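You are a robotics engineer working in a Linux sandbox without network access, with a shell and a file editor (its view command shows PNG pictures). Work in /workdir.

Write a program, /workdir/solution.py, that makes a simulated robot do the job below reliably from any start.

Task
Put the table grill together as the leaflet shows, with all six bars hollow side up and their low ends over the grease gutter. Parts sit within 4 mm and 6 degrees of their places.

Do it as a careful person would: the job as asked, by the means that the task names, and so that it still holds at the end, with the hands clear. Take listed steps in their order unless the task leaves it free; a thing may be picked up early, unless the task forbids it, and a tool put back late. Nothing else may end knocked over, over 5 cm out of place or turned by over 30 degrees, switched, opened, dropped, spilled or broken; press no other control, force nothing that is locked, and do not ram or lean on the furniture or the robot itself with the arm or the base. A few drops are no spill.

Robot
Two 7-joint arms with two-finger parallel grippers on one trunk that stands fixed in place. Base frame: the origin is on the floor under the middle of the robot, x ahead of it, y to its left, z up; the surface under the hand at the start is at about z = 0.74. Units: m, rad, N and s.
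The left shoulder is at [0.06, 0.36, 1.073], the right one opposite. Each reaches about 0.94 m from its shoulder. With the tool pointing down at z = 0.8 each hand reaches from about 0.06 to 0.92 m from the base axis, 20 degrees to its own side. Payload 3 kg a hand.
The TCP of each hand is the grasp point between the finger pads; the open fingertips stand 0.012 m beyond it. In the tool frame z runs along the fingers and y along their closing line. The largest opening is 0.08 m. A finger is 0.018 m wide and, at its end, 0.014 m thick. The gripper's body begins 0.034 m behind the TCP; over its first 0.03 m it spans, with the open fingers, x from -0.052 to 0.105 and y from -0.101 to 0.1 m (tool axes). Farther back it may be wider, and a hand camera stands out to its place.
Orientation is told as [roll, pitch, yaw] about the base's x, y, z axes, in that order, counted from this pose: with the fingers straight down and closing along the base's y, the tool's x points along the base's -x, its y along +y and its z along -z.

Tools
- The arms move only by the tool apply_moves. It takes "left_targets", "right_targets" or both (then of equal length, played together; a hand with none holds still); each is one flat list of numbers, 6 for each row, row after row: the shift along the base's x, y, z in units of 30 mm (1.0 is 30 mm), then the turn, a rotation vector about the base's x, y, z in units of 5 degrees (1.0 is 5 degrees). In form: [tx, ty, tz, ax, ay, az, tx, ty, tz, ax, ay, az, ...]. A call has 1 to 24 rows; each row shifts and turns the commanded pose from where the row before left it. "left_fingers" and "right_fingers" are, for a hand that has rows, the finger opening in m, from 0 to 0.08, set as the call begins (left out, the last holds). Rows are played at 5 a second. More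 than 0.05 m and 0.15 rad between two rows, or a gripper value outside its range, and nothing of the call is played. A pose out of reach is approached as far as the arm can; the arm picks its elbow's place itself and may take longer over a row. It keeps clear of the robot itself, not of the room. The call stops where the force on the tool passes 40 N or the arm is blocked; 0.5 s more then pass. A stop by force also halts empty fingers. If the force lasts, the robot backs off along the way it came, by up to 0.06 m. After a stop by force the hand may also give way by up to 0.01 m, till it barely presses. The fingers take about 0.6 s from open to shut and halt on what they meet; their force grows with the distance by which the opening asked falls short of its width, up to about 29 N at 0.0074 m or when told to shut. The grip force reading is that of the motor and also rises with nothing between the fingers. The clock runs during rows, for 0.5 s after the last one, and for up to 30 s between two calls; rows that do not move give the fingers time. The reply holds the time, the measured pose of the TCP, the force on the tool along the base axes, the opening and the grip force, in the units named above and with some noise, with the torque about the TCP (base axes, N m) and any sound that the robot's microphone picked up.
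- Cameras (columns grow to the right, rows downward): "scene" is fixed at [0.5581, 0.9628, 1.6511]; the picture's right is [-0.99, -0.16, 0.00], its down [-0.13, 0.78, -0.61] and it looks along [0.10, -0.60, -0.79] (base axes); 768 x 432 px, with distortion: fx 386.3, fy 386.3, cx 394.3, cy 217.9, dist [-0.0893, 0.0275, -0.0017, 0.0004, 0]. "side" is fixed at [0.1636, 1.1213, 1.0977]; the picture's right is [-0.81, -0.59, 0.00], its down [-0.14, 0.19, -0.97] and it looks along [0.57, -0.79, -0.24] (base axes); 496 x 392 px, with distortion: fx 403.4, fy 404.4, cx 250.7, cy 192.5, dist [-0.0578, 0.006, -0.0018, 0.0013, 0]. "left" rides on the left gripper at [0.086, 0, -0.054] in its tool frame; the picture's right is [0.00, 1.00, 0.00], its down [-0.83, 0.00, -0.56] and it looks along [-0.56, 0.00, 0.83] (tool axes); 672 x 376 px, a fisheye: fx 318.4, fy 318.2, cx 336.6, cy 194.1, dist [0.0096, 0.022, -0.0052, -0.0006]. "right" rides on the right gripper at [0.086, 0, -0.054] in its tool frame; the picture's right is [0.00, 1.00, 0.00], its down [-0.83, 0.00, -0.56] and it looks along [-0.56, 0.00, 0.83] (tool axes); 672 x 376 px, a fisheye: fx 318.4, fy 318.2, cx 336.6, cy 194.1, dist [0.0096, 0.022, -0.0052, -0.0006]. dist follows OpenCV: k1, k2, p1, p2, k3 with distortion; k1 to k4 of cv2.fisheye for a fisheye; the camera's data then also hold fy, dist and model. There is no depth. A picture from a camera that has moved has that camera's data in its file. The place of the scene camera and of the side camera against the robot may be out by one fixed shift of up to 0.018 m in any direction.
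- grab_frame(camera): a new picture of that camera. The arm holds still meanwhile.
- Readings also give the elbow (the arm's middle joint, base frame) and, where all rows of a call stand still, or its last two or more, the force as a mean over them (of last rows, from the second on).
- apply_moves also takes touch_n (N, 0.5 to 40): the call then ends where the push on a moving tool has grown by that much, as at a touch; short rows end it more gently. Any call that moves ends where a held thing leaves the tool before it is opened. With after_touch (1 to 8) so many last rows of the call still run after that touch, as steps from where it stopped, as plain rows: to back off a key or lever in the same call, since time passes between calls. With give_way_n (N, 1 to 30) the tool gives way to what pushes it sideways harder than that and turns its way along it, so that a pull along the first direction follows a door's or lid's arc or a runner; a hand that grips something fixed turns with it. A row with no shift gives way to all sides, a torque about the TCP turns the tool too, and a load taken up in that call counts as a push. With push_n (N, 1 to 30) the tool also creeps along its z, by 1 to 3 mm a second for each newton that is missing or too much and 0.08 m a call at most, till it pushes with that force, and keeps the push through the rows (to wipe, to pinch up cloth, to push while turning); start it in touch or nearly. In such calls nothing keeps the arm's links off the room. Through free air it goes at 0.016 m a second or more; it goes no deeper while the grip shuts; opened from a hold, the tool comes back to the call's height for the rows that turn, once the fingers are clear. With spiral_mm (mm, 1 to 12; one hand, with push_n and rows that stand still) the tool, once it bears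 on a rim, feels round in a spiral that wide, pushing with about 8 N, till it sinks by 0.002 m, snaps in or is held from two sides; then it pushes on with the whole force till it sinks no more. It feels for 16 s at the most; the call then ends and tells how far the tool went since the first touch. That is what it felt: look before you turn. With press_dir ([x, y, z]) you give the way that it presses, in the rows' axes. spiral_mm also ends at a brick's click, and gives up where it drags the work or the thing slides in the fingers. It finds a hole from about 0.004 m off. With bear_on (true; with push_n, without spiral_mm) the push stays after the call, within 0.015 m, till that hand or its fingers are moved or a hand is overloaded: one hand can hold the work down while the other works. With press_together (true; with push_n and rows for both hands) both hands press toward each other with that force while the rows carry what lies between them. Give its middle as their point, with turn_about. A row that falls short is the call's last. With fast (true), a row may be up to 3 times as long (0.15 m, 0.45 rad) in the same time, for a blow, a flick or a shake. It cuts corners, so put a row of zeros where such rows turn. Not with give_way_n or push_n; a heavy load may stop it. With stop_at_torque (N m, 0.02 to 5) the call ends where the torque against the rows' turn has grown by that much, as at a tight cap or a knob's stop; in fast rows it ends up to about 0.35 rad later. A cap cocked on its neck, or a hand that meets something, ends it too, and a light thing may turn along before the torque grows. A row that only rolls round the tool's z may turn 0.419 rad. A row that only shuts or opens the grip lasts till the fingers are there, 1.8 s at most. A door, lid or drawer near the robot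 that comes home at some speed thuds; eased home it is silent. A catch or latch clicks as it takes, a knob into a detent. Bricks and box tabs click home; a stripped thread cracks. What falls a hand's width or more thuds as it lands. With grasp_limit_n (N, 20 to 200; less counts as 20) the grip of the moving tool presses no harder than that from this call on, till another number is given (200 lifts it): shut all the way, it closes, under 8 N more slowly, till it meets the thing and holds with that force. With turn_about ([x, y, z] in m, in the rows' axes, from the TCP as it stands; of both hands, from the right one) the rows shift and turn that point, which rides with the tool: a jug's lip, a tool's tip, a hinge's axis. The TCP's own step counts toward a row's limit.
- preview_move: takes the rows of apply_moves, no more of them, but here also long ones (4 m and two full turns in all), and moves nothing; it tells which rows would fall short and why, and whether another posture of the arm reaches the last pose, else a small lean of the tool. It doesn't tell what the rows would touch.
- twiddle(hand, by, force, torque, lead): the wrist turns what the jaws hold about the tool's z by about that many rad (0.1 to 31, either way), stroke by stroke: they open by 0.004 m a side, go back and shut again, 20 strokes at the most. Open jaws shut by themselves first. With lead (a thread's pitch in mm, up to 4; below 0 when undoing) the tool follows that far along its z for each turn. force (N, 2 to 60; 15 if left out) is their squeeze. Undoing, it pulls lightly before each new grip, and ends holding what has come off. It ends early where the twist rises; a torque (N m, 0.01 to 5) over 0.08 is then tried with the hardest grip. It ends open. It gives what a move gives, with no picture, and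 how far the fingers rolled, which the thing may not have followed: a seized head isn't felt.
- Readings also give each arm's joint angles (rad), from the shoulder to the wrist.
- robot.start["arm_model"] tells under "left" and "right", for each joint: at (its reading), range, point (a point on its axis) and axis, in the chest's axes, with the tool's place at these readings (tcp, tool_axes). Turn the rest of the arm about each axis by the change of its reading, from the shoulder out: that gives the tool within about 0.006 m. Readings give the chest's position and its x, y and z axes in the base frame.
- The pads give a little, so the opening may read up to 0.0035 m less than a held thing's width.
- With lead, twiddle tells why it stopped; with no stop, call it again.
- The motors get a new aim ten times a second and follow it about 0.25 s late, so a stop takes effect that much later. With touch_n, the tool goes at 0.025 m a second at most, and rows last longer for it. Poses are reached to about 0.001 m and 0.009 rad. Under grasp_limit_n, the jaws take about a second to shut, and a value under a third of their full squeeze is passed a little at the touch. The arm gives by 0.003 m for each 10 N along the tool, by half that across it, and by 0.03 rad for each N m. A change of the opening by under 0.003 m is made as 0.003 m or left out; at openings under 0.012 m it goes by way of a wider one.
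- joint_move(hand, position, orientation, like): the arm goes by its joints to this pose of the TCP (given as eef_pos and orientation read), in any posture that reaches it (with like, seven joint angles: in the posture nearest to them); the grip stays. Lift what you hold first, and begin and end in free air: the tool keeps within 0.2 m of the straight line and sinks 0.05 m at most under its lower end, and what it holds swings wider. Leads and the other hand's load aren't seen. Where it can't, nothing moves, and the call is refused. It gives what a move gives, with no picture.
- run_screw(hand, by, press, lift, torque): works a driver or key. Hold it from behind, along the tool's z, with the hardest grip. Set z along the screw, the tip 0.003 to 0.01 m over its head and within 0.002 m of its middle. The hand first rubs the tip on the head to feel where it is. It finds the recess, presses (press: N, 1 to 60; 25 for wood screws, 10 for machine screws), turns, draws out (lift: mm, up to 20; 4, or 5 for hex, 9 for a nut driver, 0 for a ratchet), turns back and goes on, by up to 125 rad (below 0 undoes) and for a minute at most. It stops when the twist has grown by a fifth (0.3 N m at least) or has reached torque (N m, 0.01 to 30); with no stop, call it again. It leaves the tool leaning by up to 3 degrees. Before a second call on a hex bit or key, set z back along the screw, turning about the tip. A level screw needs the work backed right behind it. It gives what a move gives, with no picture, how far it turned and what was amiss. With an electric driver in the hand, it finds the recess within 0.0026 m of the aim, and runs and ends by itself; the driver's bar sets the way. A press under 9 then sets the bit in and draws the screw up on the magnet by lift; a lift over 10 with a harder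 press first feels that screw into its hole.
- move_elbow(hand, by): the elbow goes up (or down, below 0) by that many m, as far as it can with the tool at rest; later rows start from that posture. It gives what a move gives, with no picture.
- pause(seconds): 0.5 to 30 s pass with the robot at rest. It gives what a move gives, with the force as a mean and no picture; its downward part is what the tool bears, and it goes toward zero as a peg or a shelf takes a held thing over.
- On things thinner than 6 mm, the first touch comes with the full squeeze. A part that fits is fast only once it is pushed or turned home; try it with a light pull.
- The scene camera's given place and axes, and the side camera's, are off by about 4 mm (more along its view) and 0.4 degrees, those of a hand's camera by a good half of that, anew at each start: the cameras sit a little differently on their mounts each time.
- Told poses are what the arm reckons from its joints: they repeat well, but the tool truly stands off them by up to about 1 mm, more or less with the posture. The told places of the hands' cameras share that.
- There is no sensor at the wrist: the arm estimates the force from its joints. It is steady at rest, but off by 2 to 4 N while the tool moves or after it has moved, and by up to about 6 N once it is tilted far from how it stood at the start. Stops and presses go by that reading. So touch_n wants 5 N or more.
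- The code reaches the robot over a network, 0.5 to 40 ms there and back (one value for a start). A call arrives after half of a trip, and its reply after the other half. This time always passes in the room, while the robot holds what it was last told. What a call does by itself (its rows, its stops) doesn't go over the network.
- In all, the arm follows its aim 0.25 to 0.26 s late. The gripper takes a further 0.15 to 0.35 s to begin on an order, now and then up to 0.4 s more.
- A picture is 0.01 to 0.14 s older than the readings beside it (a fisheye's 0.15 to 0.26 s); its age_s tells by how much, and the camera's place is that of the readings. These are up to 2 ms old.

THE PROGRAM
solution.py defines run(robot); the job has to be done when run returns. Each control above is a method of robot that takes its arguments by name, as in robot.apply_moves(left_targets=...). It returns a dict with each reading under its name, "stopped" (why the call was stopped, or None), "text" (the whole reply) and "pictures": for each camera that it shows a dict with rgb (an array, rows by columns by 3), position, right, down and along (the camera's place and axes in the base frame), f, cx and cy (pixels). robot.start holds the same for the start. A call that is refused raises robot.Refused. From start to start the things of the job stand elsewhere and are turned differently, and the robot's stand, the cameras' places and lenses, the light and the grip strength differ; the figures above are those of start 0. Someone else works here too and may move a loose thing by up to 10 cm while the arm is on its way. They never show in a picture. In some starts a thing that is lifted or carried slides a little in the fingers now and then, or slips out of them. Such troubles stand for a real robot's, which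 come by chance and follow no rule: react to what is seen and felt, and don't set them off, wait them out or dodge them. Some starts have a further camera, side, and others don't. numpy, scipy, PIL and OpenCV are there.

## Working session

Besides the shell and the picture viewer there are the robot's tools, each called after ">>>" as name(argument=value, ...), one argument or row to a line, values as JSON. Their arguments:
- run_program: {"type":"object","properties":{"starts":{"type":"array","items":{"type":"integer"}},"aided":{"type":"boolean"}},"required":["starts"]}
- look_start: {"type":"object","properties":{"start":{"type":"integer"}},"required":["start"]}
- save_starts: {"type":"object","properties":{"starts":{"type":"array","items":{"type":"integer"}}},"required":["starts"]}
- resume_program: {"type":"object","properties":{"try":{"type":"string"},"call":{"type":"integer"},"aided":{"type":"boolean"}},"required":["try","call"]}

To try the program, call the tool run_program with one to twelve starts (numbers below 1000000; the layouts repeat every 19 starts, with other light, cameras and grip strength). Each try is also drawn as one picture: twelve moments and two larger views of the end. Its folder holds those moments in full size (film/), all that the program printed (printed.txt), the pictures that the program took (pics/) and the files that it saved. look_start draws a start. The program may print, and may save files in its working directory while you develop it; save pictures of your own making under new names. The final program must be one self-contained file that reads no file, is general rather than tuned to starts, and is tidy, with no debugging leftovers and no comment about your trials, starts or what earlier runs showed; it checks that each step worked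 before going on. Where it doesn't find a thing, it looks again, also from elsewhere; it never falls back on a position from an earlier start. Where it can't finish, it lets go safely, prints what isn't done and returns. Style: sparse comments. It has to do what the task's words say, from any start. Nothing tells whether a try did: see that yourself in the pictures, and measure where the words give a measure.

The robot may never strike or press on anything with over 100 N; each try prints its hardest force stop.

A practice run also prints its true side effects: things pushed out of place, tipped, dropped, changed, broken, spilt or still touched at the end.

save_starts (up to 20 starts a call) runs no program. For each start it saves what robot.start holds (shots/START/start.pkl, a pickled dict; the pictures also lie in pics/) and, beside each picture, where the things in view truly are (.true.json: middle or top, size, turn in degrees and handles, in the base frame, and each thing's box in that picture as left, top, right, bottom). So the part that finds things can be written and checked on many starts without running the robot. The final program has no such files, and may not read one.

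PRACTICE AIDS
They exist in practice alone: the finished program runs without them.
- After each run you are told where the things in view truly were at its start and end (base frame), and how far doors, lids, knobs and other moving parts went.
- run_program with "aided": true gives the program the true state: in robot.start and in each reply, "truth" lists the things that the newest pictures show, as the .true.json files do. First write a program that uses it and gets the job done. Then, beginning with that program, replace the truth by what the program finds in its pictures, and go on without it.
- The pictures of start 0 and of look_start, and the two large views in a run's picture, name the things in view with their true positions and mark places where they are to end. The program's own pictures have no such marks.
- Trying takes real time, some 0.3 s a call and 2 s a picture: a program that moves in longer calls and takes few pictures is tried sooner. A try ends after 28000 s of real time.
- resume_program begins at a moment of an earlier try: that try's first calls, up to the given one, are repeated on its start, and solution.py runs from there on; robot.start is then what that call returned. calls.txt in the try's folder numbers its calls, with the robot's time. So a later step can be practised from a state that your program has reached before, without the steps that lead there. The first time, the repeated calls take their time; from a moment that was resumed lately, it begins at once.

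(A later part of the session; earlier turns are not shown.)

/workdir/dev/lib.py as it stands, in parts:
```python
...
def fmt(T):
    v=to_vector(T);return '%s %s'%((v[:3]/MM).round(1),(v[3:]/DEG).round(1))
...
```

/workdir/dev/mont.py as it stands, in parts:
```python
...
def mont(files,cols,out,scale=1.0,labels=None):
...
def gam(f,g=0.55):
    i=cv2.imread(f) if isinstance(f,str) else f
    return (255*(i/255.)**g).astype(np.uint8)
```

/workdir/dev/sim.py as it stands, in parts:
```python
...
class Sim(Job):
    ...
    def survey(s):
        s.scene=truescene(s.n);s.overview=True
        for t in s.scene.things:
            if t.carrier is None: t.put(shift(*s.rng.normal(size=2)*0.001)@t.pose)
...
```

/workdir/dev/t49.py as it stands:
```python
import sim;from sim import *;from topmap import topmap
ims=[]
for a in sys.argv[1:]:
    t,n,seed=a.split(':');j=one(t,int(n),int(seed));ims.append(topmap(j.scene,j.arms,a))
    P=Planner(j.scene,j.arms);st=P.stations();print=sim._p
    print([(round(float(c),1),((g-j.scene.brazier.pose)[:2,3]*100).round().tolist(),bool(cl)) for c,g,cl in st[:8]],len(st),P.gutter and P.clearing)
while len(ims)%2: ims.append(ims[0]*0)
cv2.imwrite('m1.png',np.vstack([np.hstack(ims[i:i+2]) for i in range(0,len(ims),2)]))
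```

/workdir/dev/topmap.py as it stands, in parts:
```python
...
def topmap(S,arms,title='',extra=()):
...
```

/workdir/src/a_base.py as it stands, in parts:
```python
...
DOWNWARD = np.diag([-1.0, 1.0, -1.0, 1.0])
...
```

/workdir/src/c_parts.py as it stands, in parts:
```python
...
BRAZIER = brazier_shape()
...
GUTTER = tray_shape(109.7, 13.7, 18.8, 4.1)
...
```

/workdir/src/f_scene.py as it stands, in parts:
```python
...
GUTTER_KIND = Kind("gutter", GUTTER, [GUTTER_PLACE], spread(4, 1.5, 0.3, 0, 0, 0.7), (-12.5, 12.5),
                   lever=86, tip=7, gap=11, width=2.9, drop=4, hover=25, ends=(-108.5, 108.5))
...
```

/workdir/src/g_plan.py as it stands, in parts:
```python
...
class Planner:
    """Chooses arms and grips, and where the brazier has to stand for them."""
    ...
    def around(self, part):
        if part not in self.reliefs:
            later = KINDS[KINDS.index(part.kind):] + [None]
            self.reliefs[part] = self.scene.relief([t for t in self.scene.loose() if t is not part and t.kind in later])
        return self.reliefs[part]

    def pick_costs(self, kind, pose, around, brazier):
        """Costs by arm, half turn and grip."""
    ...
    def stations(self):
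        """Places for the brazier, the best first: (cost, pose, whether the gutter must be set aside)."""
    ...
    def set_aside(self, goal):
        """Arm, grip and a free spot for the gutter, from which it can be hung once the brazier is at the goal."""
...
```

>>> run_program(
  starts=[304,305,306,307,308,309,310,311,312,313,314,315],
)

```text
start 304: the program ran to its end; ended at 481 s after 251 calls; force stops 0; side effects: none; picture: runs/042_start304/film.png
truly, at the start (base frame, m): table brazier middle [0.767, 0.216, 0.789], turned -84.0 degrees; coal pan middle [0.732, 0.678, 0.754], turned 143.0 degrees; grease gutter middle [0.57, 0.243, 0.75], turned -99.0 degrees; notched rail middle [0.802, 0.503, 0.771], turned 9.0 degrees; notched rail middle [0.81, 0.454, 0.771], turned 9.0 degrees; grill bar middle [0.696, -0.001, 0.769], turned -88.0 degrees; grill bar middle [0.697, -0.041, 0.769], turned -88.0 degrees; grill bar middle [0.698, -0.081, 0.769], turned -88.0 degrees; grill bar middle [0.699, -0.121, 0.769], turned -88.0 degrees; grill bar middle [0.701, -0.161, 0.769], turned -88.0 degrees; grill bar middle [0.702, -0.201, 0.769], turned -88.0 degrees; notched block middle [0.699, -0.101, 0.754], turned -88.0 degrees; slotted block middle [0.806, 0.478, 0.752], turned -81.0 degrees
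truly, at the end (base frame, m): table brazier middle [0.767, 0.216, 0.789], turned -84.0 degrees; coal pan middle [0.785, 0.218, 0.778], turned 96.0 degrees; grease gutter middle [0.687, 0.207, 0.808], turned 96.0 degrees; notched rail middle [0.845, 0.224, 0.831], turned -84.0 degrees; notched rail middle [0.725, 0.211, 0.823], turned -84.0 degrees; grill bar middle [0.767, 0.27, 0.846], turned -84.0 degrees; grill bar middle [0.774, 0.199, 0.846], turned -84.0 degrees; grill bar middle [0.778, 0.163, 0.846], turned -84.0 degrees; grill bar middle [0.77, 0.234, 0.846], turned -84.0 degrees; grill bar middle [0.763, 0.306, 0.846], turned -84.0 degrees; grill bar middle [0.782, 0.127, 0.846], turned -84.0 degrees
The grill is put together.

start 305: the program ran to its end; ended at 679 s after 339 calls; force stops 0; side effects: none; picture: runs/042_start305/film.png
truly, at the start (base frame, m): table brazier middle [0.752, 0.23, 0.789], turned -174.0 degrees; coal pan middle [0.796, 0.633, 0.754], turned -105.0 degrees; grease gutter middle [0.732, 0.046, 0.75], turned -179.0 degrees; notched rail middle [0.737, 0.452, 0.771], turned 1.0 degrees; notched rail middle [0.738, 0.402, 0.771], turned 1.0 degrees; grill bar middle [0.83, -0.066, 0.769], turned -88.0 degrees; grill bar middle [0.831, -0.106, 0.769], turned -88.0 degrees; grill bar middle [0.832, -0.146, 0.769], turned -88.0 degrees; grill bar middle [0.833, -0.186, 0.769], turned -88.0 degrees; grill bar middle [0.834, -0.226, 0.769], turned -88.0 degrees; grill bar middle [0.836, -0.266, 0.769], turned -88.0 degrees; slotted block middle [0.737, 0.427, 0.752], turned -89.0 degrees; notched block middle [0.833, -0.166, 0.754], turned -88.0 degrees
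truly, at the end (base frame, m): table brazier middle [0.679, 0.154, 0.789], turned -174.0 degrees; coal pan middle [0.68, 0.136, 0.778], turned -174.0 degrees; grease gutter middle [0.668, 0.235, 0.808], turned -173.0 degrees; notched rail middle [0.687, 0.077, 0.831], turned 6.0 degrees; notched rail middle [0.674, 0.196, 0.823], turned 6.0 degrees; grill bar middle [0.769, 0.16, 0.846], turned -174.0 degrees; grill bar middle [0.697, 0.15, 0.846], turned 6.0 degrees; grill bar middle [0.733, 0.156, 0.846], turned 6.0 degrees; grill bar middle [0.59, 0.138, 0.846], turned 6.0 degrees; grill bar middle [0.626, 0.144, 0.846], turned 6.0 degrees; grill bar middle [0.662, 0.147, 0.846], turned 6.0 degrees
Trying again: the gutter has left the fingers.
The grill is put together.

start 306: the program ran to its end; ended at 515 s after 261 calls; force stops 0; side effects: none; picture: runs/042_start306/film.png
truly, at the start (base frame, m): table brazier middle [0.748, 0.165, 0.789], turned -93.0 degrees; coal pan middle [0.729, 0.659, 0.754], turned 50.0 degrees; grease gutter middle [0.603, -0.017, 0.75], turned 88.0 degrees; notched rail middle [0.811, 0.451, 0.771], turned 11.0 degrees; notched rail middle [0.82, 0.402, 0.771], turned 11.0 degrees; grill bar middle [0.765, -0.034, 0.769], turned -88.0 degrees; grill bar middle [0.766, -0.074, 0.769], turned -88.0 degrees; grill bar middle [0.768, -0.114, 0.769], turned -88.0 degrees; grill bar middle [0.769, -0.154, 0.769], turned -88.0 degrees; grill bar middle [0.77, -0.194, 0.769], turned -88.0 degrees; grill bar middle [0.771, -0.234, 0.769], turned -88.0 degrees; notched block middle [0.768, -0.134, 0.754], turned -88.0 degrees; slotted block middle [0.816, 0.426, 0.752], turned -79.0 degrees
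truly, at the end (base frame, m): table brazier middle [0.708, 0.199, 0.789], turned -93.0 degrees; coal pan middle [0.726, 0.198, 0.778], turned -93.0 degrees; grease gutter middle [0.628, 0.204, 0.808], turned 87.0 degrees; notched rail middle [0.786, 0.195, 0.831], turned -93.0 degrees; notched rail middle [0.666, 0.2, 0.823], turned -93.0 degrees; grill bar middle [0.714, 0.216, 0.846], turned -93.0 degrees; grill bar middle [0.717, 0.252, 0.846], turned -93.0 degrees; grill bar middle [0.718, 0.288, 0.846], turned -93.0 degrees; grill bar middle [0.708, 0.108, 0.846], turned -93.0 degrees; grill bar middle [0.71, 0.144, 0.846], turned -93.0 degrees; grill bar middle [0.713, 0.18, 0.846], turned -93.0 degrees
The grill is put together.

start 307: the program ran to its end; ended at 542 s after 276 calls; force stops 0; side effects: none; picture: runs/042_start307/film.png
truly, at the start (base frame, m): table brazier middle [0.75, 0.168, 0.789], turned -92.0 degrees; coal pan middle [0.723, 0.635, 0.754], turned 68.0 degrees; grease gutter middle [0.592, 0.066, 0.75], turned -100.0 degrees; notched rail middle [0.805, 0.444, 0.771], turned -2.0 degrees; notched rail middle [0.803, 0.394, 0.771], turned -2.0 degrees; grill bar middle [0.84, -0.076, 0.769], turned -120.0 degrees; grill bar middle [0.82, -0.111, 0.769], turned -120.0 degrees; grill bar middle [0.8, -0.146, 0.769], turned -120.0 degrees; grill bar middle [0.78, -0.181, 0.769], turned -120.0 degrees; grill bar middle [0.761, -0.215, 0.769], turned -120.0 degrees; grill bar middle [0.741, -0.25, 0.769], turned -120.0 degrees; notched block middle [0.79, -0.163, 0.754], turned -120.0 degrees; slotted block middle [0.804, 0.419, 0.752], turned -92.0 degrees
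truly, at the end (base frame, m): table brazier middle [0.651, 0.152, 0.789], turned -92.0 degrees; coal pan middle [0.669, 0.152, 0.778], turned 88.0 degrees; grease gutter middle [0.57, 0.156, 0.808], turned -92.0 degrees; notched rail middle [0.729, 0.15, 0.831], turned -92.0 degrees; notched rail middle [0.609, 0.155, 0.823], turned -92.0 degrees; grill bar middle [0.659, 0.243, 0.846], turned -92.0 degrees; grill bar middle [0.658, 0.207, 0.846], turned -92.0 degrees; grill bar middle [0.653, 0.063, 0.846], turned -92.0 degrees; grill bar middle [0.654, 0.099, 0.846], turned -92.0 degrees; grill bar middle [0.657, 0.171, 0.846], turned -92.0 degrees; grill bar middle [0.655, 0.135, 0.846], turned -92.0 degrees
The grill is put together.

start 308: the program ran to its end; ended at 467 s after 245 calls; force stops 0; side effects: none; picture: runs/042_start308/film.png
truly, at the start (base frame, m): table brazier middle [0.778, 0.216, 0.789], turned -87.0 degrees; coal pan middle [0.781, 0.685, 0.754], turned 149.0 degrees; grease gutter middle [0.634, 0.341, 0.75], turned -92.0 degrees; notched rail middle [0.779, 0.533, 0.771], turned -1.0 degrees; notched rail middle [0.778, 0.483, 0.771], turned -1.0 degrees; grill bar middle [0.685, -0.012, 0.769], turned -68.0 degrees; grill bar middle [0.701, -0.049, 0.769], turned -68.0 degrees; grill bar middle [0.716, -0.086, 0.769], turned -68.0 degrees; grill bar middle [0.731, -0.123, 0.769], turned -68.0 degrees; grill bar middle [0.746, -0.16, 0.769], turned -68.0 degrees; grill bar middle [0.762, -0.197, 0.769], turned -68.0 degrees; notched block middle [0.723, -0.104, 0.754], turned -68.0 degrees
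truly, at the end (base frame, m): table brazier middle [0.778, 0.216, 0.789], turned -87.0 degrees; coal pan middle [0.796, 0.217, 0.778], turned 93.0 degrees; grease gutter middle [0.696, 0.211, 0.808], turned -87.0 degrees; notched rail middle [0.736, 0.213, 0.823], turned -87.0 degrees; notched rail middle [0.856, 0.221, 0.831], turned -87.0 degrees; grill bar middle [0.78, 0.27, 0.846], turned -86.0 degrees; grill bar middle [0.783, 0.198, 0.846], turned 94.0 degrees; grill bar middle [0.782, 0.234, 0.846], turned -86.0 degrees; grill bar middle [0.778, 0.306, 0.846], turned -86.0 degrees; grill bar middle [0.788, 0.126, 0.846], turned -86.0 degrees; grill bar middle [0.786, 0.162, 0.846], turned -86.0 degrees
The grill is put together.

start 309: the program ran to its end; ended at 585 s after 292 calls; force stops 0; side effects: none; picture: runs/042_start309/film.png
truly, at the start (base frame, m): table brazier middle [0.843, 0.012, 0.789], turned -92.0 degrees; coal pan middle [0.84, 0.482, 0.754], turned 8.0 degrees; grease gutter middle [0.638, 0.007, 0.75], turned 84.0 degrees; notched rail middle [0.794, 0.298, 0.771], turned 8.0 degrees; notched rail middle [0.8, 0.249, 0.771], turned 8.0 degrees; grill bar middle [0.786, -0.204, 0.769], turned -89.0 degrees; grill bar middle [0.786, -0.244, 0.769], turned -89.0 degrees; grill bar middle [0.787, -0.284, 0.769], turned -89.0 degrees; grill bar middle [0.788, -0.324, 0.769], turned -89.0 degrees; grill bar middle [0.789, -0.364, 0.769], turned -89.0 degrees; grill bar middle [0.79, -0.404, 0.769], turned -89.0 degrees; notched block middle [0.788, -0.304, 0.754], turned -89.0 degrees; slotted block middle [0.797, 0.273, 0.752], turned -82.0 degrees
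truly, at the end (base frame, m): table brazier middle [0.663, 0.053, 0.789], turned -92.0 degrees; coal pan middle [0.681, 0.053, 0.778], turned 88.0 degrees; grease gutter middle [0.583, 0.056, 0.808], turned 88.0 degrees; notched rail middle [0.741, 0.05, 0.831], turned -92.0 degrees; notched rail middle [0.621, 0.055, 0.823], turned -92.0 degrees; grill bar middle [0.665, -0.037, 0.846], turned -92.0 degrees; grill bar middle [0.671, 0.143, 0.846], turned -92.0 degrees; grill bar middle [0.669, 0.071, 0.846], turned -92.0 degrees; grill bar middle [0.668, 0.035, 0.846], turned -92.0 degrees; grill bar middle [0.667, -0.001, 0.846], turned -92.0 degrees; grill bar middle [0.671, 0.107, 0.846], turned -92.0 degrees
Trying again: the gutter has left the fingers.
The grill is put together.

start 310: the program ran to its end; ended at 533 s after 275 calls; force stops 0; side effects: none; picture: runs/042_start310/film.png
truly, at the start (base frame, m): table brazier middle [0.789, 0.171, 0.789], turned -89.0 degrees; coal pan middle [0.681, 0.626, 0.754], turned -92.0 degrees; grease gutter middle [0.622, 0.167, 0.75], turned -78.0 degrees; notched rail middle [0.708, 0.441, 0.771], turned 5.0 degrees; notched rail middle [0.712, 0.391, 0.771], turned 5.0 degrees; grill bar middle [0.665, -0.055, 0.769], turned -78.0 degrees; grill bar middle [0.673, -0.095, 0.769], turned -78.0 degrees; grill bar middle [0.682, -0.134, 0.769], turned -78.0 degrees; grill bar middle [0.69, -0.173, 0.769], turned -78.0 degrees; grill bar middle [0.698, -0.212, 0.769], turned -78.0 degrees; grill bar middle [0.707, -0.251, 0.769], turned -78.0 degrees; notched block middle [0.686, -0.153, 0.754], turned -78.0 degrees; slotted block middle [0.71, 0.416, 0.752], turned -85.0 degrees
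truly, at the end (base frame, m): table brazier middle [0.709, 0.153, 0.789], turned -89.0 degrees; coal pan middle [0.727, 0.155, 0.778], turned -88.0 degrees; grease gutter middle [0.628, 0.151, 0.808], turned -89.0 degrees; notched rail middle [0.787, 0.156, 0.831], turned -89.0 degrees; notched rail middle [0.667, 0.153, 0.823], turned -89.0 degrees; grill bar middle [0.711, 0.244, 0.846], turned -88.0 degrees; grill bar middle [0.713, 0.172, 0.846], turned -88.0 degrees; grill bar middle [0.712, 0.208, 0.846], turned -88.0 degrees; grill bar middle [0.714, 0.1, 0.846], turned -88.0 degrees; grill bar middle [0.716, 0.064, 0.846], turned -88.0 degrees; grill bar middle [0.715, 0.136, 0.846], turned -88.0 degrees
The grill is put together.

start 311: the program ran to its end; ended at 537 s after 276 calls; force stops 0; side effects: none; picture: runs/042_start311/film.png
truly, at the start (base frame, m): table brazier middle [0.899, 0.104, 0.789], turned -93.0 degrees; coal pan middle [0.833, 0.521, 0.754], turned 164.0 degrees; grease gutter middle [0.684, 0.273, 0.75], turned -99.0 degrees; notched rail middle [0.864, 0.37, 0.771], turned -4.0 degrees; notched rail middle [0.861, 0.32, 0.771], turned -4.0 degrees; grill bar middle [0.773, -0.115, 0.769], turned -98.0 degrees; grill bar middle [0.767, -0.155, 0.769], turned -98.0 degrees; grill bar middle [0.762, -0.194, 0.769], turned -98.0 degrees; grill bar middle [0.756, -0.234, 0.769], turned -98.0 degrees; grill bar middle [0.751, -0.274, 0.769], turned -98.0 degrees; grill bar middle [0.746, -0.313, 0.769], turned -98.0 degrees; notched block middle [0.759, -0.214, 0.754], turned -98.0 degrees
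truly, at the end (base frame, m): table brazier middle [0.722, 0.125, 0.789], turned -93.0 degrees; coal pan middle [0.741, 0.123, 0.778], turned 88.0 degrees; grease gutter middle [0.641, 0.128, 0.808], turned -92.0 degrees; notched rail middle [0.8, 0.12, 0.831], turned -93.0 degrees; notched rail middle [0.68, 0.126, 0.823], turned 87.0 degrees; grill bar middle [0.725, 0.07, 0.846], turned -93.0 degrees; grill bar middle [0.731, 0.214, 0.846], turned -93.0 degrees; grill bar middle [0.726, 0.106, 0.846], turned -93.0 degrees; grill bar middle [0.722, 0.034, 0.846], turned -93.0 degrees; grill bar middle [0.729, 0.142, 0.846], turned -93.0 degrees; grill bar middle [0.729, 0.178, 0.846], turned -93.0 degrees
The grill is put together.

start 312: the program ran to its end; ended at 544 s after 280 calls; force stops 0; side effects: none; picture: runs/042_start312/film.png
truly, at the start (base frame, m): table brazier middle [0.781, 0.201, 0.789], turned 0.0 degrees; coal pan middle [0.662, 0.708, 0.754], turned -67.0 degrees; grease gutter middle [0.711, 0.34, 0.75], turned -4.0 degrees; notched rail middle [0.785, 0.512, 0.771], turned 4.0 degrees; notched rail middle [0.788, 0.462, 0.771], turned 4.0 degrees; grill bar middle [0.639, -0.035, 0.769], turned -56.0 degrees; grill bar middle [0.661, -0.068, 0.769], turned -56.0 degrees; grill bar middle [0.683, -0.102, 0.769], turned -56.0 degrees; grill bar middle [0.706, -0.135, 0.769], turned -56.0 degrees; grill bar middle [0.728, -0.168, 0.769], turned -56.0 degrees; grill bar middle [0.75, -0.202, 0.769], turned -56.0 degrees; notched block middle [0.695, -0.118, 0.754], turned -56.0 degrees
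truly, at the end (base frame, m): table brazier middle [0.661, 0.184, 0.789], turned 0.0 degrees; coal pan middle [0.661, 0.202, 0.778], turned 0.0 degrees; grease gutter middle [0.661, 0.104, 0.808], turned 0.0 degrees; notched rail middle [0.661, 0.142, 0.823], turned 0.0 degrees; notched rail middle [0.661, 0.262, 0.831], turned 0.0 degrees; grill bar middle [0.751, 0.19, 0.846], turned 0.0 degrees; grill bar middle [0.679, 0.19, 0.846], turned 0.0 degrees; grill bar middle [0.715, 0.191, 0.846], turned 180.0 degrees; grill bar middle [0.571, 0.188, 0.846], turned 0.0 degrees; grill bar middle [0.607, 0.189, 0.846], turned 0.0 degrees; grill bar middle [0.643, 0.189, 0.846], turned 0.0 degrees
Trying again: the left arm was stopped on its way.
Trying again: the gutter has left the fingers.
The grill is put together.

start 313: the program ran to its end; ended at 571 s after 290 calls; force stops 0; side effects: none; picture: runs/042_start313/film.png
truly, at the start (base frame, m): table brazier middle [0.813, 0.06, 0.789], turned -85.0 degrees; coal pan middle [0.749, 0.505, 0.754], turned 57.0 degrees; grease gutter middle [0.623, 0.169, 0.75], turned -86.0 degrees; notched rail middle [0.821, 0.329, 0.771], turned 6.0 degrees; notched rail middle [0.827, 0.279, 0.771], turned 6.0 degrees; grill bar middle [0.742, -0.182, 0.769], turned -95.0 degrees; grill bar middle [0.738, -0.222, 0.769], turned -95.0 degrees; grill bar middle [0.734, -0.262, 0.769], turned -95.0 degrees; grill bar middle [0.731, -0.301, 0.769], turned -95.0 degrees; grill bar middle [0.727, -0.341, 0.769], turned -95.0 degrees; grill bar middle [0.724, -0.381, 0.769], turned -95.0 degrees; notched block middle [0.733, -0.281, 0.754], turned -95.0 degrees; slotted block middle [0.824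, 0.304, 0.752], turned -84.0 degrees
truly, at the end (base frame, m): table brazier middle [0.694, 0.062, 0.789], turned -85.0 degrees; coal pan middle [0.711, 0.063, 0.778], turned 95.0 degrees; grease gutter middle [0.613, 0.054, 0.808], turned -85.0 degrees; notched rail middle [0.772, 0.069, 0.831], turned -85.0 degrees; notched rail middle [0.652, 0.058, 0.823], turned -85.0 degrees; grill bar middle [0.704, 0.009, 0.846], turned -85.0 degrees; grill bar middle [0.708, -0.027, 0.846], turned -85.0 degrees; grill bar middle [0.691, 0.152, 0.846], turned -85.0 degrees; grill bar middle [0.697, 0.08, 0.846], turned -85.0 degrees; grill bar middle [0.701, 0.044, 0.846], turned -85.0 degrees; grill bar middle [0.695, 0.116, 0.846], turned -85.0 degrees
Trying again: the coal pan is no longer where it was.
The grill is put together.

start 314: the program ran to its end; ended at 538 s after 279 calls; force stops 0; side effects: none; picture: runs/042_start314/film.png
truly, at the start (base frame, m): table brazier middle [0.823, 0.221, 0.789], turned 80.0 degrees; coal pan middle [0.765, 0.692, 0.754], turned 153.0 degrees; grease gutter middle [0.646, 0.213, 0.75], turned -92.0 degrees; notched rail middle [0.751, 0.51, 0.771], turned 3.0 degrees; notched rail middle [0.753, 0.46, 0.771], turned 3.0 degrees; grill bar middle [0.791, -0.05, 0.769], turned -120.0 degrees; grill bar middle [0.771, -0.084, 0.769], turned -120.0 degrees; grill bar middle [0.751, -0.119, 0.769], turned -120.0 degrees; grill bar middle [0.731, -0.154, 0.769], turned -120.0 degrees; grill bar middle [0.711, -0.188, 0.769], turned -120.0 degrees; grill bar middle [0.691, -0.223, 0.769], turned -120.0 degrees; notched block middle [0.741, -0.136, 0.754], turned -120.0 degrees; slotted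 block middle [0.752, 0.485, 0.752], turned -87.0 degrees
truly, at the end (base frame, m): table brazier middle [0.703, 0.207, 0.789], turned 81.0 degrees; coal pan middle [0.686, 0.209, 0.778], turned -99.0 degrees; grease gutter middle [0.784, 0.193, 0.808], turned -99.0 degrees; notched rail middle [0.627, 0.219, 0.831], turned -99.0 degrees; notched rail middle [0.745, 0.2, 0.823], turned -99.0 degrees; grill bar middle [0.712, 0.297, 0.846], turned -99.0 degrees; grill bar middle [0.695, 0.19, 0.846], turned -99.0 degrees; grill bar middle [0.7, 0.226, 0.846], turned -99.0 degrees; grill bar middle [0.706, 0.261, 0.846], turned -99.0 degrees; grill bar middle [0.683, 0.119, 0.846], turned -99.0 degrees; grill bar middle [0.689, 0.154, 0.846], turned -99.0 degrees
The grill is put together.

start 315: the program ran to its end; ended at 655 s after 359 calls; force stops 0; side effects: none; picture: runs/042_start315/film.png
truly, at the start (base frame, m): table brazier middle [0.737, 0.09, 0.789], turned -90.0 degrees; coal pan middle [0.755, 0.532, 0.754], turned 10.0 degrees; grease gutter middle [0.578, 0.156, 0.75], turned -101.0 degrees; notched rail middle [0.723, 0.372, 0.771], turned -5.0 degrees; notched rail middle [0.719, 0.322, 0.771], turned -5.0 degrees; grill bar middle [0.826, -0.196, 0.769], turned -123.0 degrees; grill bar middle [0.804, -0.229, 0.769], turned -123.0 degrees; grill bar middle [0.782, -0.263, 0.769], turned -123.0 degrees; grill bar middle [0.76, -0.296, 0.769], turned -123.0 degrees; grill bar middle [0.738, -0.33, 0.769], turned -123.0 degrees; grill bar middle [0.716, -0.363, 0.769], turned -123.0 degrees; slotted block middle [0.721, 0.347, 0.752], turned -95.0 degrees; notched block middle [0.771, -0.28, 0.754], turned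 -123.0 degrees
truly, at the end (base frame, m): table brazier middle [0.737, 0.09, 0.789], turned -90.0 degrees; coal pan middle [0.754, 0.09, 0.778], turned -90.0 degrees; grease gutter middle [0.656, 0.089, 0.808], turned -91.0 degrees; notched rail middle [0.814, 0.09, 0.831], turned -90.0 degrees; notched rail middle [0.694, 0.09, 0.823], turned -90.0 degrees; grill bar middle [0.742, 0.036, 0.846], turned -90.0 degrees; grill bar middle [0.742, 0.0, 0.846], turned -90.0 degrees; grill bar middle [0.742, 0.072, 0.846], turned 90.0 degrees; grill bar middle [0.74, 0.108, 0.846], turned -90.0 degrees; grill bar middle [0.742, 0.144, 0.846], turned -90.0 degrees; grill bar middle [0.741, 0.18, 0.846], turned -90.0 degrees
Trying again: the gutter has left the fingers.
Trying again: the bar did not go home.
The grill is put together.
```

```bash
cd /workdir; cat > dev/end042.txt <<'P'
304: 767 216 -84 | 785 218 778 96 | 687 207 808 96 | 845 224 831 -84 725 211 823 -84 | 767 270 846 -84 774 199 846 -84 778 163 846 -84 770 234 846 -84 763 306 846 -84 782 127 846 -84
305: 679 154 -174 | 680 136 778 -174 | 668 235 808 -173 | 687 77 831 6 674 196 823 6 | 769 160 846 -174 697 150 846 6 733 156 846 6 590 138 846 6 626 144 846 6 662 147 846 6
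306: 708 199 -93 | 726 198 778 -93 | 628 204 808 87 | 786 195 831 -93 666 200 823 -93 | 714 216 846 -93 717 252 846 -93 718 288 846 -93 708 108 846 -93 710 144 846 -93 713 180 846 -93
307: 651 152 -92 | 669 152 778 88 | 570 156 808 -92 | 729 150 831 -92 609 155 823 -92 | 659 243 846 -92 658 207 846 -92 653 63 846 -92 654 99 846 -92 657 171 846 -92 655 135 846 -92
308: 778 216 -87 | 796 217 778 93 | 696 211 808 -87 | 736 213 823 -87 856 221 831 -87 | 780 270 846 -86 783 198 846 94 782 234 846 -86 778 306 846 -86 788 126 846 -86 786 162 846 -86
309: 663 53 -92 | 681 53 778 88 | 583 56 808 88 | 741 50 831 -92 621 55 823 -92 | 665 -37 846 -92 671 143 846 -92 669 71 846 -92 668 35 846 -92 667 -1 846 -92 671 107 846 -92
310: 709 153 -89 | 727 155 778 -88 | 628 151 808 -89 | 787 156 831 -89 667 153 823 -89 | 711 244 846 -88 713 172 846 -88 712 208 846 -88 714 100 846 -88 716 64 846 -88 715 136 846 -88
311: 722 125 -93 | 741 123 778 88 | 641 128 808 -92 | 800 120 831 -93 680 126 823 87 | 725 70 846 -93 731 214 846 -93 726 106 846 -93 722 34 846 -93 729 142 846 -93 729 178 846 -93
312: 661 184 0 | 661 202 778 0 | 661 104 808 0 | 661 142 823 0 661 262 831 0 | 751 190 846 0 679 190 846 0 715 191 846 180 571 188 846 0 607 189 846 0 643 189 846 0
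313: 694 62 -85 | 711 63 778 95 | 613 54 808 -85 | 772 69 831 -85 652 58 823 -85 | 704 9 846 -85 708 -27 846 -85 691 152 846 -85 697 80 846 -85 701 44 846 -85 695 116 846 -85
314: 703 207 81 | 686 209 778 -99 | 784 193 808 -99 | 627 219 831 -99 745 200 823 -99 | 712 297 846 -99 695 190 846 -99 700 226 846 -99 706 261 846 -99 683 119 846 -99 689 154 846 -99
315: 737 90 -90 | 754 90 778 -90 | 656 89 808 -91 | 814 90 831 -90 694 90 823 -90 | 742 36 846 -90 742 0 846 -90 742 72 846 90 740 108 846 -90 742 144 846 -90 741 180 846 -90
P
python3 dev/grade2.py dev/end042.txt; ls runs/042_start312 runs/042_start312/film; grep -n -i 'stop' runs/042_start312/calls.txt | head; grep -c . dev/o1.txt; grep FAIL dev/o1.txt; cmp solution.py dev/final_v2.py && echo same
```

```text
304 n 2 6 worst 1.2 mm (1.1-1.6) yaw 0 {'pan': 0.2, 'gut': 1.2, 'rail': 0.7, 'bar': 1.2}
305 n 2 6 worst 2.6 mm (2.0-3.4) yaw 1 {'pan': 0.9, 'gut': 2.5, 'rail': 0.7, 'bar': 2.6}
306 n 2 6 worst 1.6 mm (1.4-2.2) yaw 0 {'pan': 0.1, 'gut': 1.6, 'rail': 1.2, 'bar': 1.5}
307 n 2 6 worst 1.8 mm (1.8-2.3) yaw 0 {'pan': 0.6, 'gut': 1.2, 'rail': 1.5, 'bar': 1.8}
308 n 2 6 worst 2.0 mm (1.9-2.1) yaw 1 {'pan': 0.1, 'gut': 1.0, 'rail': 0.9, 'bar': 2.0}
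309 n 2 6 worst 1.5 mm (1.4-2.0) yaw 0 {'pan': 0.6, 'gut': 1.5, 'rail': 0.5, 'bar': 1.2}
310 n 2 6 worst 2.6 mm (2.3-3.4) yaw 1 {'pan': 1.7, 'gut': 0.8, 'rail': 1.6, 'bar': 2.6}
311 n 2 6 worst 1.9 mm (1.8-2.5) yaw 1 {'pan': 1.5, 'gut': 1.3, 'rail': 1.2, 'bar': 1.9}
312 n 2 6 worst 2.0 mm (1.6-2.8) yaw 0 {'pan': 0.0, 'gut': 1.5, 'rail': 0.0, 'bar': 2.0}
313 n 2 6 worst 1.5 mm (1.3-1.9) yaw 0 {'pan': 1.1, 'gut': 0.9, 'rail': 0.4, 'bar': 1.5}
314 n 2 6 worst 1.3 mm (1.2-2.0) yaw 0 {'pan': 1.1, 'gut': 1.3, 'rail': 1.1, 'bar': 0.9}
315 n 2 6 worst 3.0 mm (2.8-3.2) yaw 1 {'pan': 1.0, 'gut': 1.1, 'rail': 1.0, 'bar': 3.0}
runs/042_start312:
calls.txt
film
film.png
pics
printed.txt
solution.py

runs/042_start312/film:
00_0s.png
01_34s.png
02_68s.png
03_98s.png
04_126s.png
05_167s.png
06_198s.png
07_248s.png
08_309s.png
09_387s.png
10_457s.png
11_544s.png
152
gutter:16:2 FAIL no arm can take a rail to its place [gutter +8 +2] c0L r1L 9s
gutter:6:3 FAIL no arm can take a rail to its place [gutter +7 +2] c0L r1L 10s
gutter:5:4 FAIL no arm can take a rail to its place [gutter +9 -1] c0L r1L 46s
gutter:10:4 FAIL no arm can take a gutter to its place dragL(-4,-4) dragL(2,8) c0L r1L r0L 18s
gutter:6:5 FAIL no arm can take a rail to its place [gutter +6 +4] c0L r1L 9s
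gutter:16:5 FAIL no arm can take a rail to its place [gutter +7 +2] c0L r1L 10s
brazier:7:5 FAIL no arm can take a rail to its place g-L dragL(-18,2) [brazier +6 +3] c0L dragL(-4,-4) r1L 11s
same
```

View /workdir/runs/042_start312/film.png

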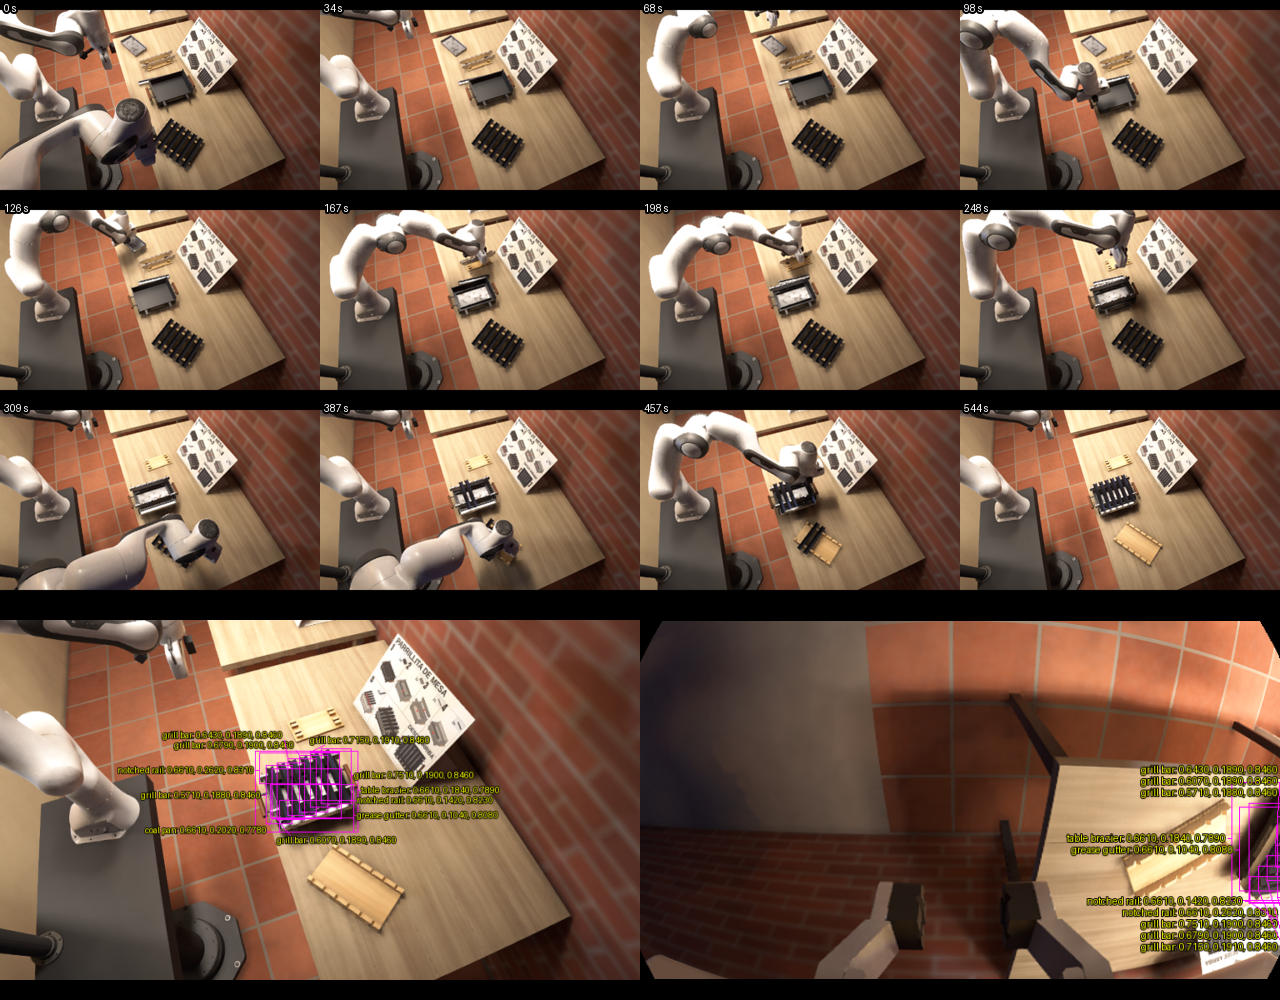

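```bash
cd /workdir; head -5 runs/042_start315/calls.txt | cut -c1-250; wc -l runs/042_start315/calls.txt; ls runs/042_start315/pics | wc -l; awk '{print $1,$2,$3,$4,$5}' runs/042_start315/calls.txt | sed -n 150,359p | cut -c1-60 | paste - - - - - | column -t | cut -c1-220 | head -50
```

```text
1 0.1 s grab_frame
2 0.1 s grab_frame
3 3.0 s apply_moves
4 6.2 s apply_moves
5 6.2 s grab_frame
359 runs/042_start315/calls.txt
228bash: column: command not found
```

```bash
cd /workdir/dev; OMP_NUM_THREADS=1 python3 t49.py gutter:5:4 gutter:10:4 gutter:6:5 brazier:7:5
```

```text
gutter:5:4 FAIL no arm can take a rail to its place [gutter +9 -1] c0L r1L 9s
[(5614.3, [0.0, 0.0], False), (5616.3, [0.0, -4.0], False), (5622.0, [-2.0, -6.0], False), (5622.4, [0.0, -6.0], False), (5717.4, [0.0, 4.0], False), (5719.0, [0.0, 6.0], False)] 6 inf
gutter:10:4 FAIL no arm can take a gutter to its place dragL(-4,-4) dragL(2,8) c0L r1L r0L 16s
[(710.0, [0.0, 0.0], False), (713.3, [4.0, -0.0], False), (713.3, [4.0, 2.0], False), (713.3, [4.0, -2.0], False), (713.3, [2.0, -4.0], False), (713.4, [4.0, -4.0], False), (713.4, [6.0, -0.0], False), (713.4, [6.0, 2.0], False)] 41 inf
gutter:6:5 FAIL no arm can take a rail to its place [gutter +6 +4] c0L r1L 8s
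[(5610.0, [0.0, 0.0], False)] 1 inf
brazier:7:5 FAIL no arm can take a rail to its place g-L dragL(-18,2) [brazier +6 +3] c0L dragL(-4,-4) r1L 12s
[(4912.1, [0.0, 0.0], False), (4917.4, [4.0, -0.0], False), (4917.9, [4.0, 2.0], False), (4918.3, [6.0, -0.0], False), (4919.2, [6.0, 2.0], False), (4919.7, [8.0, -0.0], False), (4920.0, [8.0, -2.0], False), (4921.3, [8.0, 2.0], False)] 23 4.0
```

View /workdir/dev/m1.png

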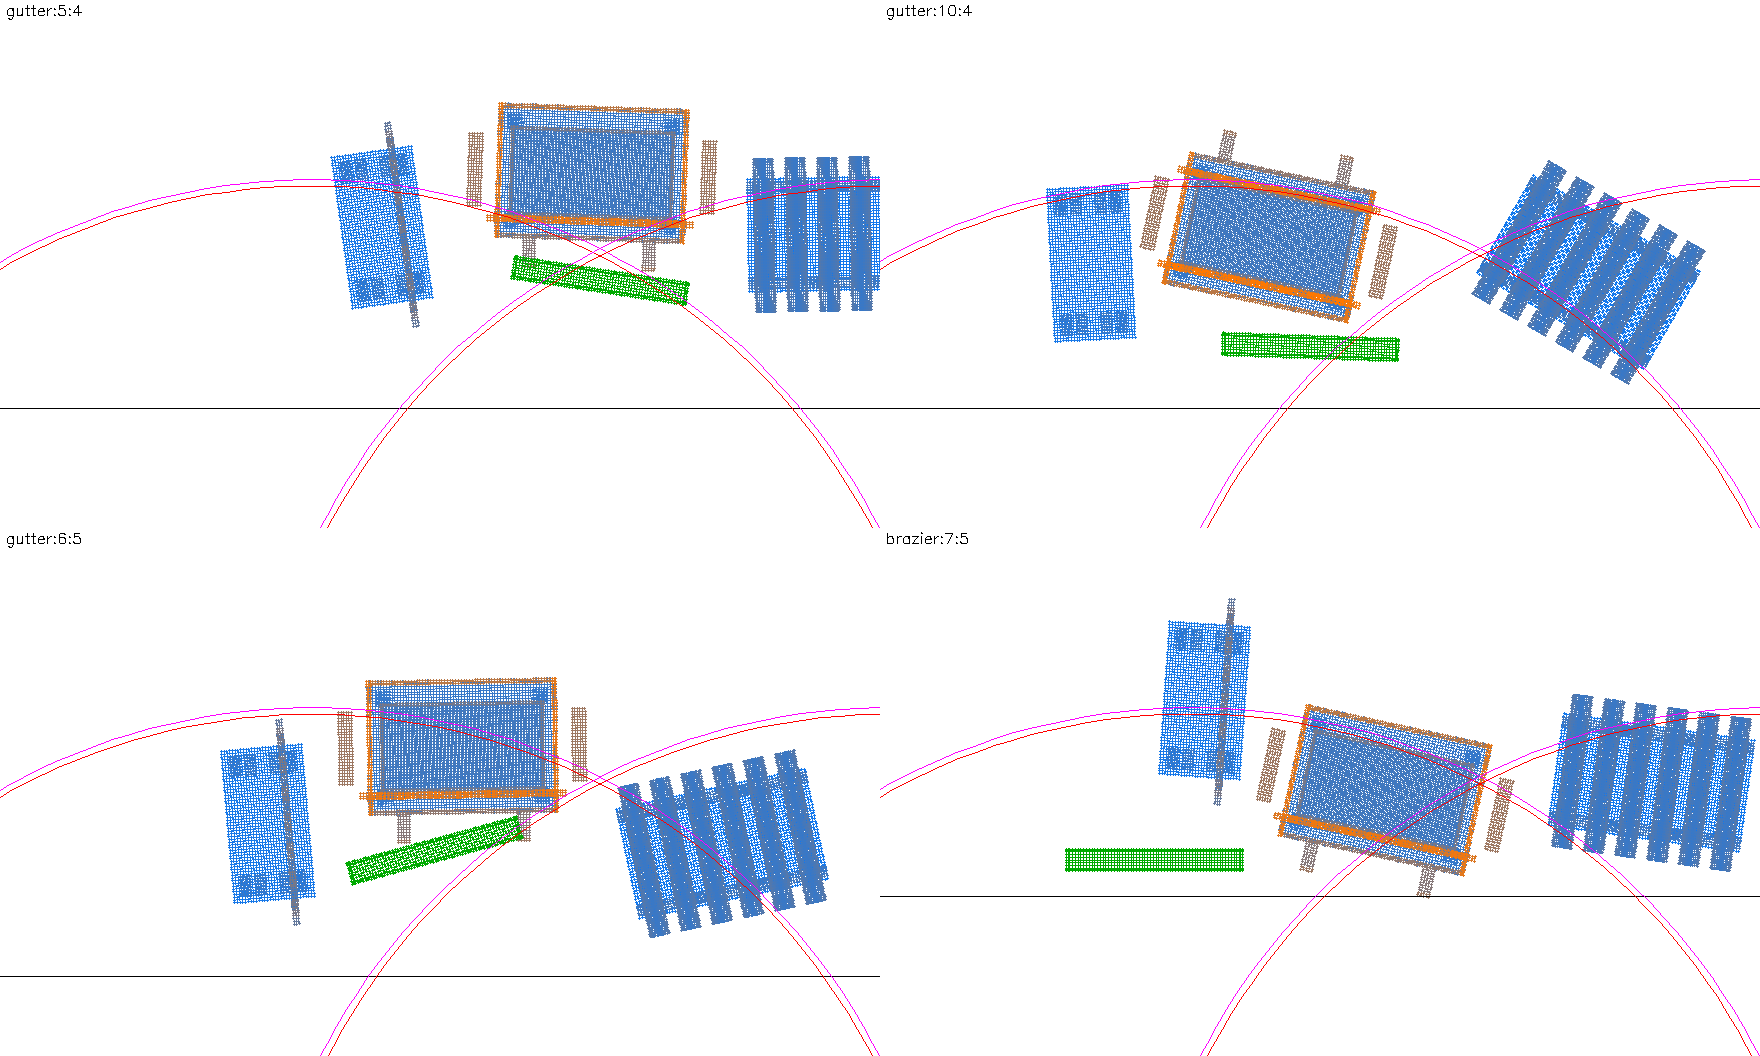

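```bash
cd /workdir/dev; cat > t52.py <<'P'
import sim;from sim import *
print=sim._p
for seed in (1,2,3,4,5,6):
    j=Sim(10,seed*100+10,'none');j.survey();P=Planner(j.scene,j.arms);st=P.stations()
    print(seed,P.clearing,[(round(float(c),1),((g-j.scene.brazier.pose)[:2,3]*100).round().tolist(),bool(cl)) for c,g,cl in st[:4]],len(st))
    picks=P.pick_costs(GUTTER_KIND,P.gutter.pose,P.around(P.gutter),j.scene.brazier.pose);print('  picks',np.isfinite(picks).sum())
P
OMP_NUM_THREADS=1 python3 t52.py; cd ..; python3 - <<'P'
import re
L=[l.split() for l in open('runs/042_start315/calls.txt')]
print(' '.join('%s:%s%s'%(l[0],l[1].split('.')[0],'G' if 'grab' in l[3] else '') for l in L[150:]))
P
ls runs/042_start315/pics | grep png | tail -70 | tr '\n' ' '; cat dev/mont.py
```

```text
1 4.0 [(20.8, [-10.0, -0.0], True), (20.9, [-10.0, -2.0], True), (21.6, [-10.0, -4.0], True), (21.8, [-8.0, -0.0], True)] 79
  picks 3
2 4.0 [(20.8, [-10.0, -0.0], True), (21.0, [-10.0, -2.0], True), (21.6, [-10.0, -4.0], True), (21.8, [-8.0, -0.0], True)] 79
  picks 3
3 4.0 [(20.7, [-10.0, -0.0], True), (20.8, [-10.0, -2.0], True), (21.6, [-10.0, -4.0], True), (21.7, [-8.0, -0.0], True)] 79
  picks 3
4 4.0 [(20.5, [-10.0, -0.0], True), (20.6, [-10.0, -2.0], True), (21.4, [-10.0, -4.0], True), (21.5, [-8.0, -0.0], True)] 78
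  picks 3
5 4.0 [(20.6, [-10.0, -0.0], True), (20.8, [-10.0, -2.0], True), (21.5, [-10.0, -4.0], True), (21.6, [-8.0, -0.0], True)] 78
  picks 3
6 4.0 [(20.8, [-10.0, -0.0], True), (20.9, [-10.0, -2.0], True), (21.6, [-10.0, -4.0], True), (21.8, [-8.0, -0.0], True)] 78
  picks 3
151:313 152:315 153:318 154:318G 155:320 156:320G 157:325 158:325G 159:326 160:332 161:332G 162:333 163:335 164:337 165:340 166:343 167:343G 168:344 169:347 170:347G 171:349 172:351 173:351G 174:353 175:354 176:354G 177:356 178:358 179:358G 180:360 181:361 182:361G 183:363 184:364 185:364G 186:366 187:368 188:370 189:370G 190:373 191:373G 192:375 193:381 194:381G 195:382 196:384 197:385 198:388 199:392 200:392G 201:393 202:396 203:396G 204:397 205:399 206:399G 207:400 208:403 209:405 210:405G 211:408 212:408G 213:410 214:415 215:415G 216:417 217:418 218:420 219:423 220:427 221:427G 222:428 223:431 224:431G 225:433 226:434 227:434G 228:436 229:437 230:437G 231:439 232:440 233:440G 234:442 235:443 236:443G 237:445 238:446 239:446G 240:448 241:449 242:449G 243:451 244:452 245:452G 246:454 247:455 248:455G 249:457 250:458 251:458G 252:460 253:462 254:463 255:466 256:474 257:475 258:477 259:481 260:481G 261:482 262:482G 263:485 264:485G 265:493 266:494 267:494G 268:495 269:501 270:501G 271:502 272:504 273:506 274:509 275:514 276:516 277:516G 278:517 279:520 280:520G 281:522 282:523 283:523G 284:525 285:527 286:529 287:529G 288:533 289:533G 290:535 291:540 292:540G 293:542 294:543 295:545 296:548 297:552 298:552G 299:553 300:556 301:556G 302:558 303:559 304:559G 305:561 306:563 307:565 308:565G 309:568 310:568G 311:572 312:572G 313:574 314:579 315:579G 316:581 317:582 318:584 319:587 320:591 321:591G 322:593 323:595 324:595G 325:597 326:598 327:598G 328:600 329:602 330:604 331:604G 332:607 333:607G 334:611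 335:611G 336:614 337:620 338:620G 339:621 340:622 341:624 342:627 343:632 344:632G 345:633 346:636 347:636G 348:638 349:639 350:639G 351:641 352:643 353:645 354:645G 355:648 356:648G 357:650 358:650G 359:655
150_right.png 157_right.png 161_right.png 165_right.png 168_right.png 172_right.png 175_right.png 179_right.png 183_right.png 185_right.png 187_right.png 191_right.png 197_right.png 201_right.png 204_right.png 207_right.png 210_right.png 213_right.png 217_right.png 221_right.png 223_right.png 226_right.png 233_right.png 236_right.png 239_right.png 244_right.png 246_right.png 249_right.png 256_right.png 259_right.png 262_right.png 265_right.png 268_right.png 271_right.png 274_right.png 278_right.png 281_right.png 284_right.png 287_right.png 297_right.png 299_right.png 301_right.png 304_right.png 308_right.png 315_right.png 318_right.png 321_right.png 326_right.png 328_right.png 331_right.png 337_right.png 340_right.png 344_right.png 348_right.png 350_right.png 352_right.png 355_right.png 362_right.png 365_right.png 368_right.png 372_right.png 374_right.png 376_right.png 379_right.png 386_right.png 389_right.png 392_right.png 396_right.png 398_right.png 400_right.png import cv2,numpy as np,sys
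def mont(files,cols,out,scale=1.0,labels=None):
    ims=[cv2.imread(f) if isinstance(f,str) else f for f in files]
    ims=[cv2.resize(i,None,fx=scale,fy=scale,interpolation=cv2.INTER_AREA if scale<1 else cv2.INTER_CUBIC) for i in ims]
    h=max(i.shape[0] for i in ims);w=max(i.shape[1] for i in ims)
    rows=(len(ims)+cols-1)//cols
    M=np.zeros((rows*h,cols*w,3),np.uint8)
    for k,i in enumerate(ims):
        r,c=divmod(k,cols);M[r*h:r*h+i.shape[0],c*w:c*w+i.shape[1]]=i
        if labels: cv2.putText(M,str(labels[k]),(c*w+5,r*h+20),0,0.6,(0,255,255),2)
    cv2.imwrite(out,M)
def gam(f,g=0.55):
    i=cv2.imread(f) if isinstance(f,str) else f
    return (255*(i/255.)**g).astype(np.uint8)
```

```bash
cd /workdir/dev; cat > t52.py <<'P'
import sim;from sim import *;from topmap import topmap
print=sim._p
ims=[]
for seed in (1,4):
    j=Sim(10,seed*100+10,'none');j.survey();P=Planner(j.scene,j.arms);st=P.stations()
    picks=P.pick_costs(GUTTER_KIND,P.gutter.pose,P.around(P.gutter),j.scene.brazier.pose)
    for a,h,g in np.argwhere(np.isfinite(picks)): print(a,h,fmt(GUTTER_KIND.grips[g]@DOWNWARD),picks[a,h,g],GUTTER_KIND.costs[g])
    A=[P.set_aside(g) for c,g,cl in st[:3]];print(seed,[a and fmt(a[2]) for a in A])
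    ims.append(topmap(j.scene,j.arms,str(seed),[(BRAZIER,st[0][1])]+[(GUTTER,a[2]) for a in A if a]))
cv2.imwrite('m1.png',np.hstack(ims))
from mont import *
F=['/workdir/runs/042_start315/pics/%d_right.png'%n for n in (256,259,262,265,268,271,274,278,281,284,287,297)]
mont([gam(f,0.6) for f in F],3,'m2.png',0.9,[f[-13:-10] for f in F])
P
OMP_NUM_THREADS=1 python3 t52.py
```

```text
0 0 [-108.5    0.    19. ] [ 0.  0. 90.] 0.019481710885150178 3.0
0 0 [108.5   0.   19. ] [ 0.  0. 90.] 0.0396603988767129 3.0
1 0 [108.5   0.   19. ] [ 0.  0. 90.] 0.06515790430306037 3.0
1 ['[615.  645.7 740. ] [ -0.  -0. -90.]', '[615.  645.7 740. ] [ -0.  -0. -90.]', '[615.  645.7 740. ] [ -0.  -0. -90.]']
0 0 [-108.5    0.    19. ] [ 0.  0. 90.] 0.019505093827487868 3.0
0 0 [108.5   0.   19. ] [ 0.  0. 90.] 0.039628973583204746 3.0
1 0 [108.5   0.   19. ] [ 0.  0. 90.] 0.06500189736849796 3.0
4 [None, None, None]
```

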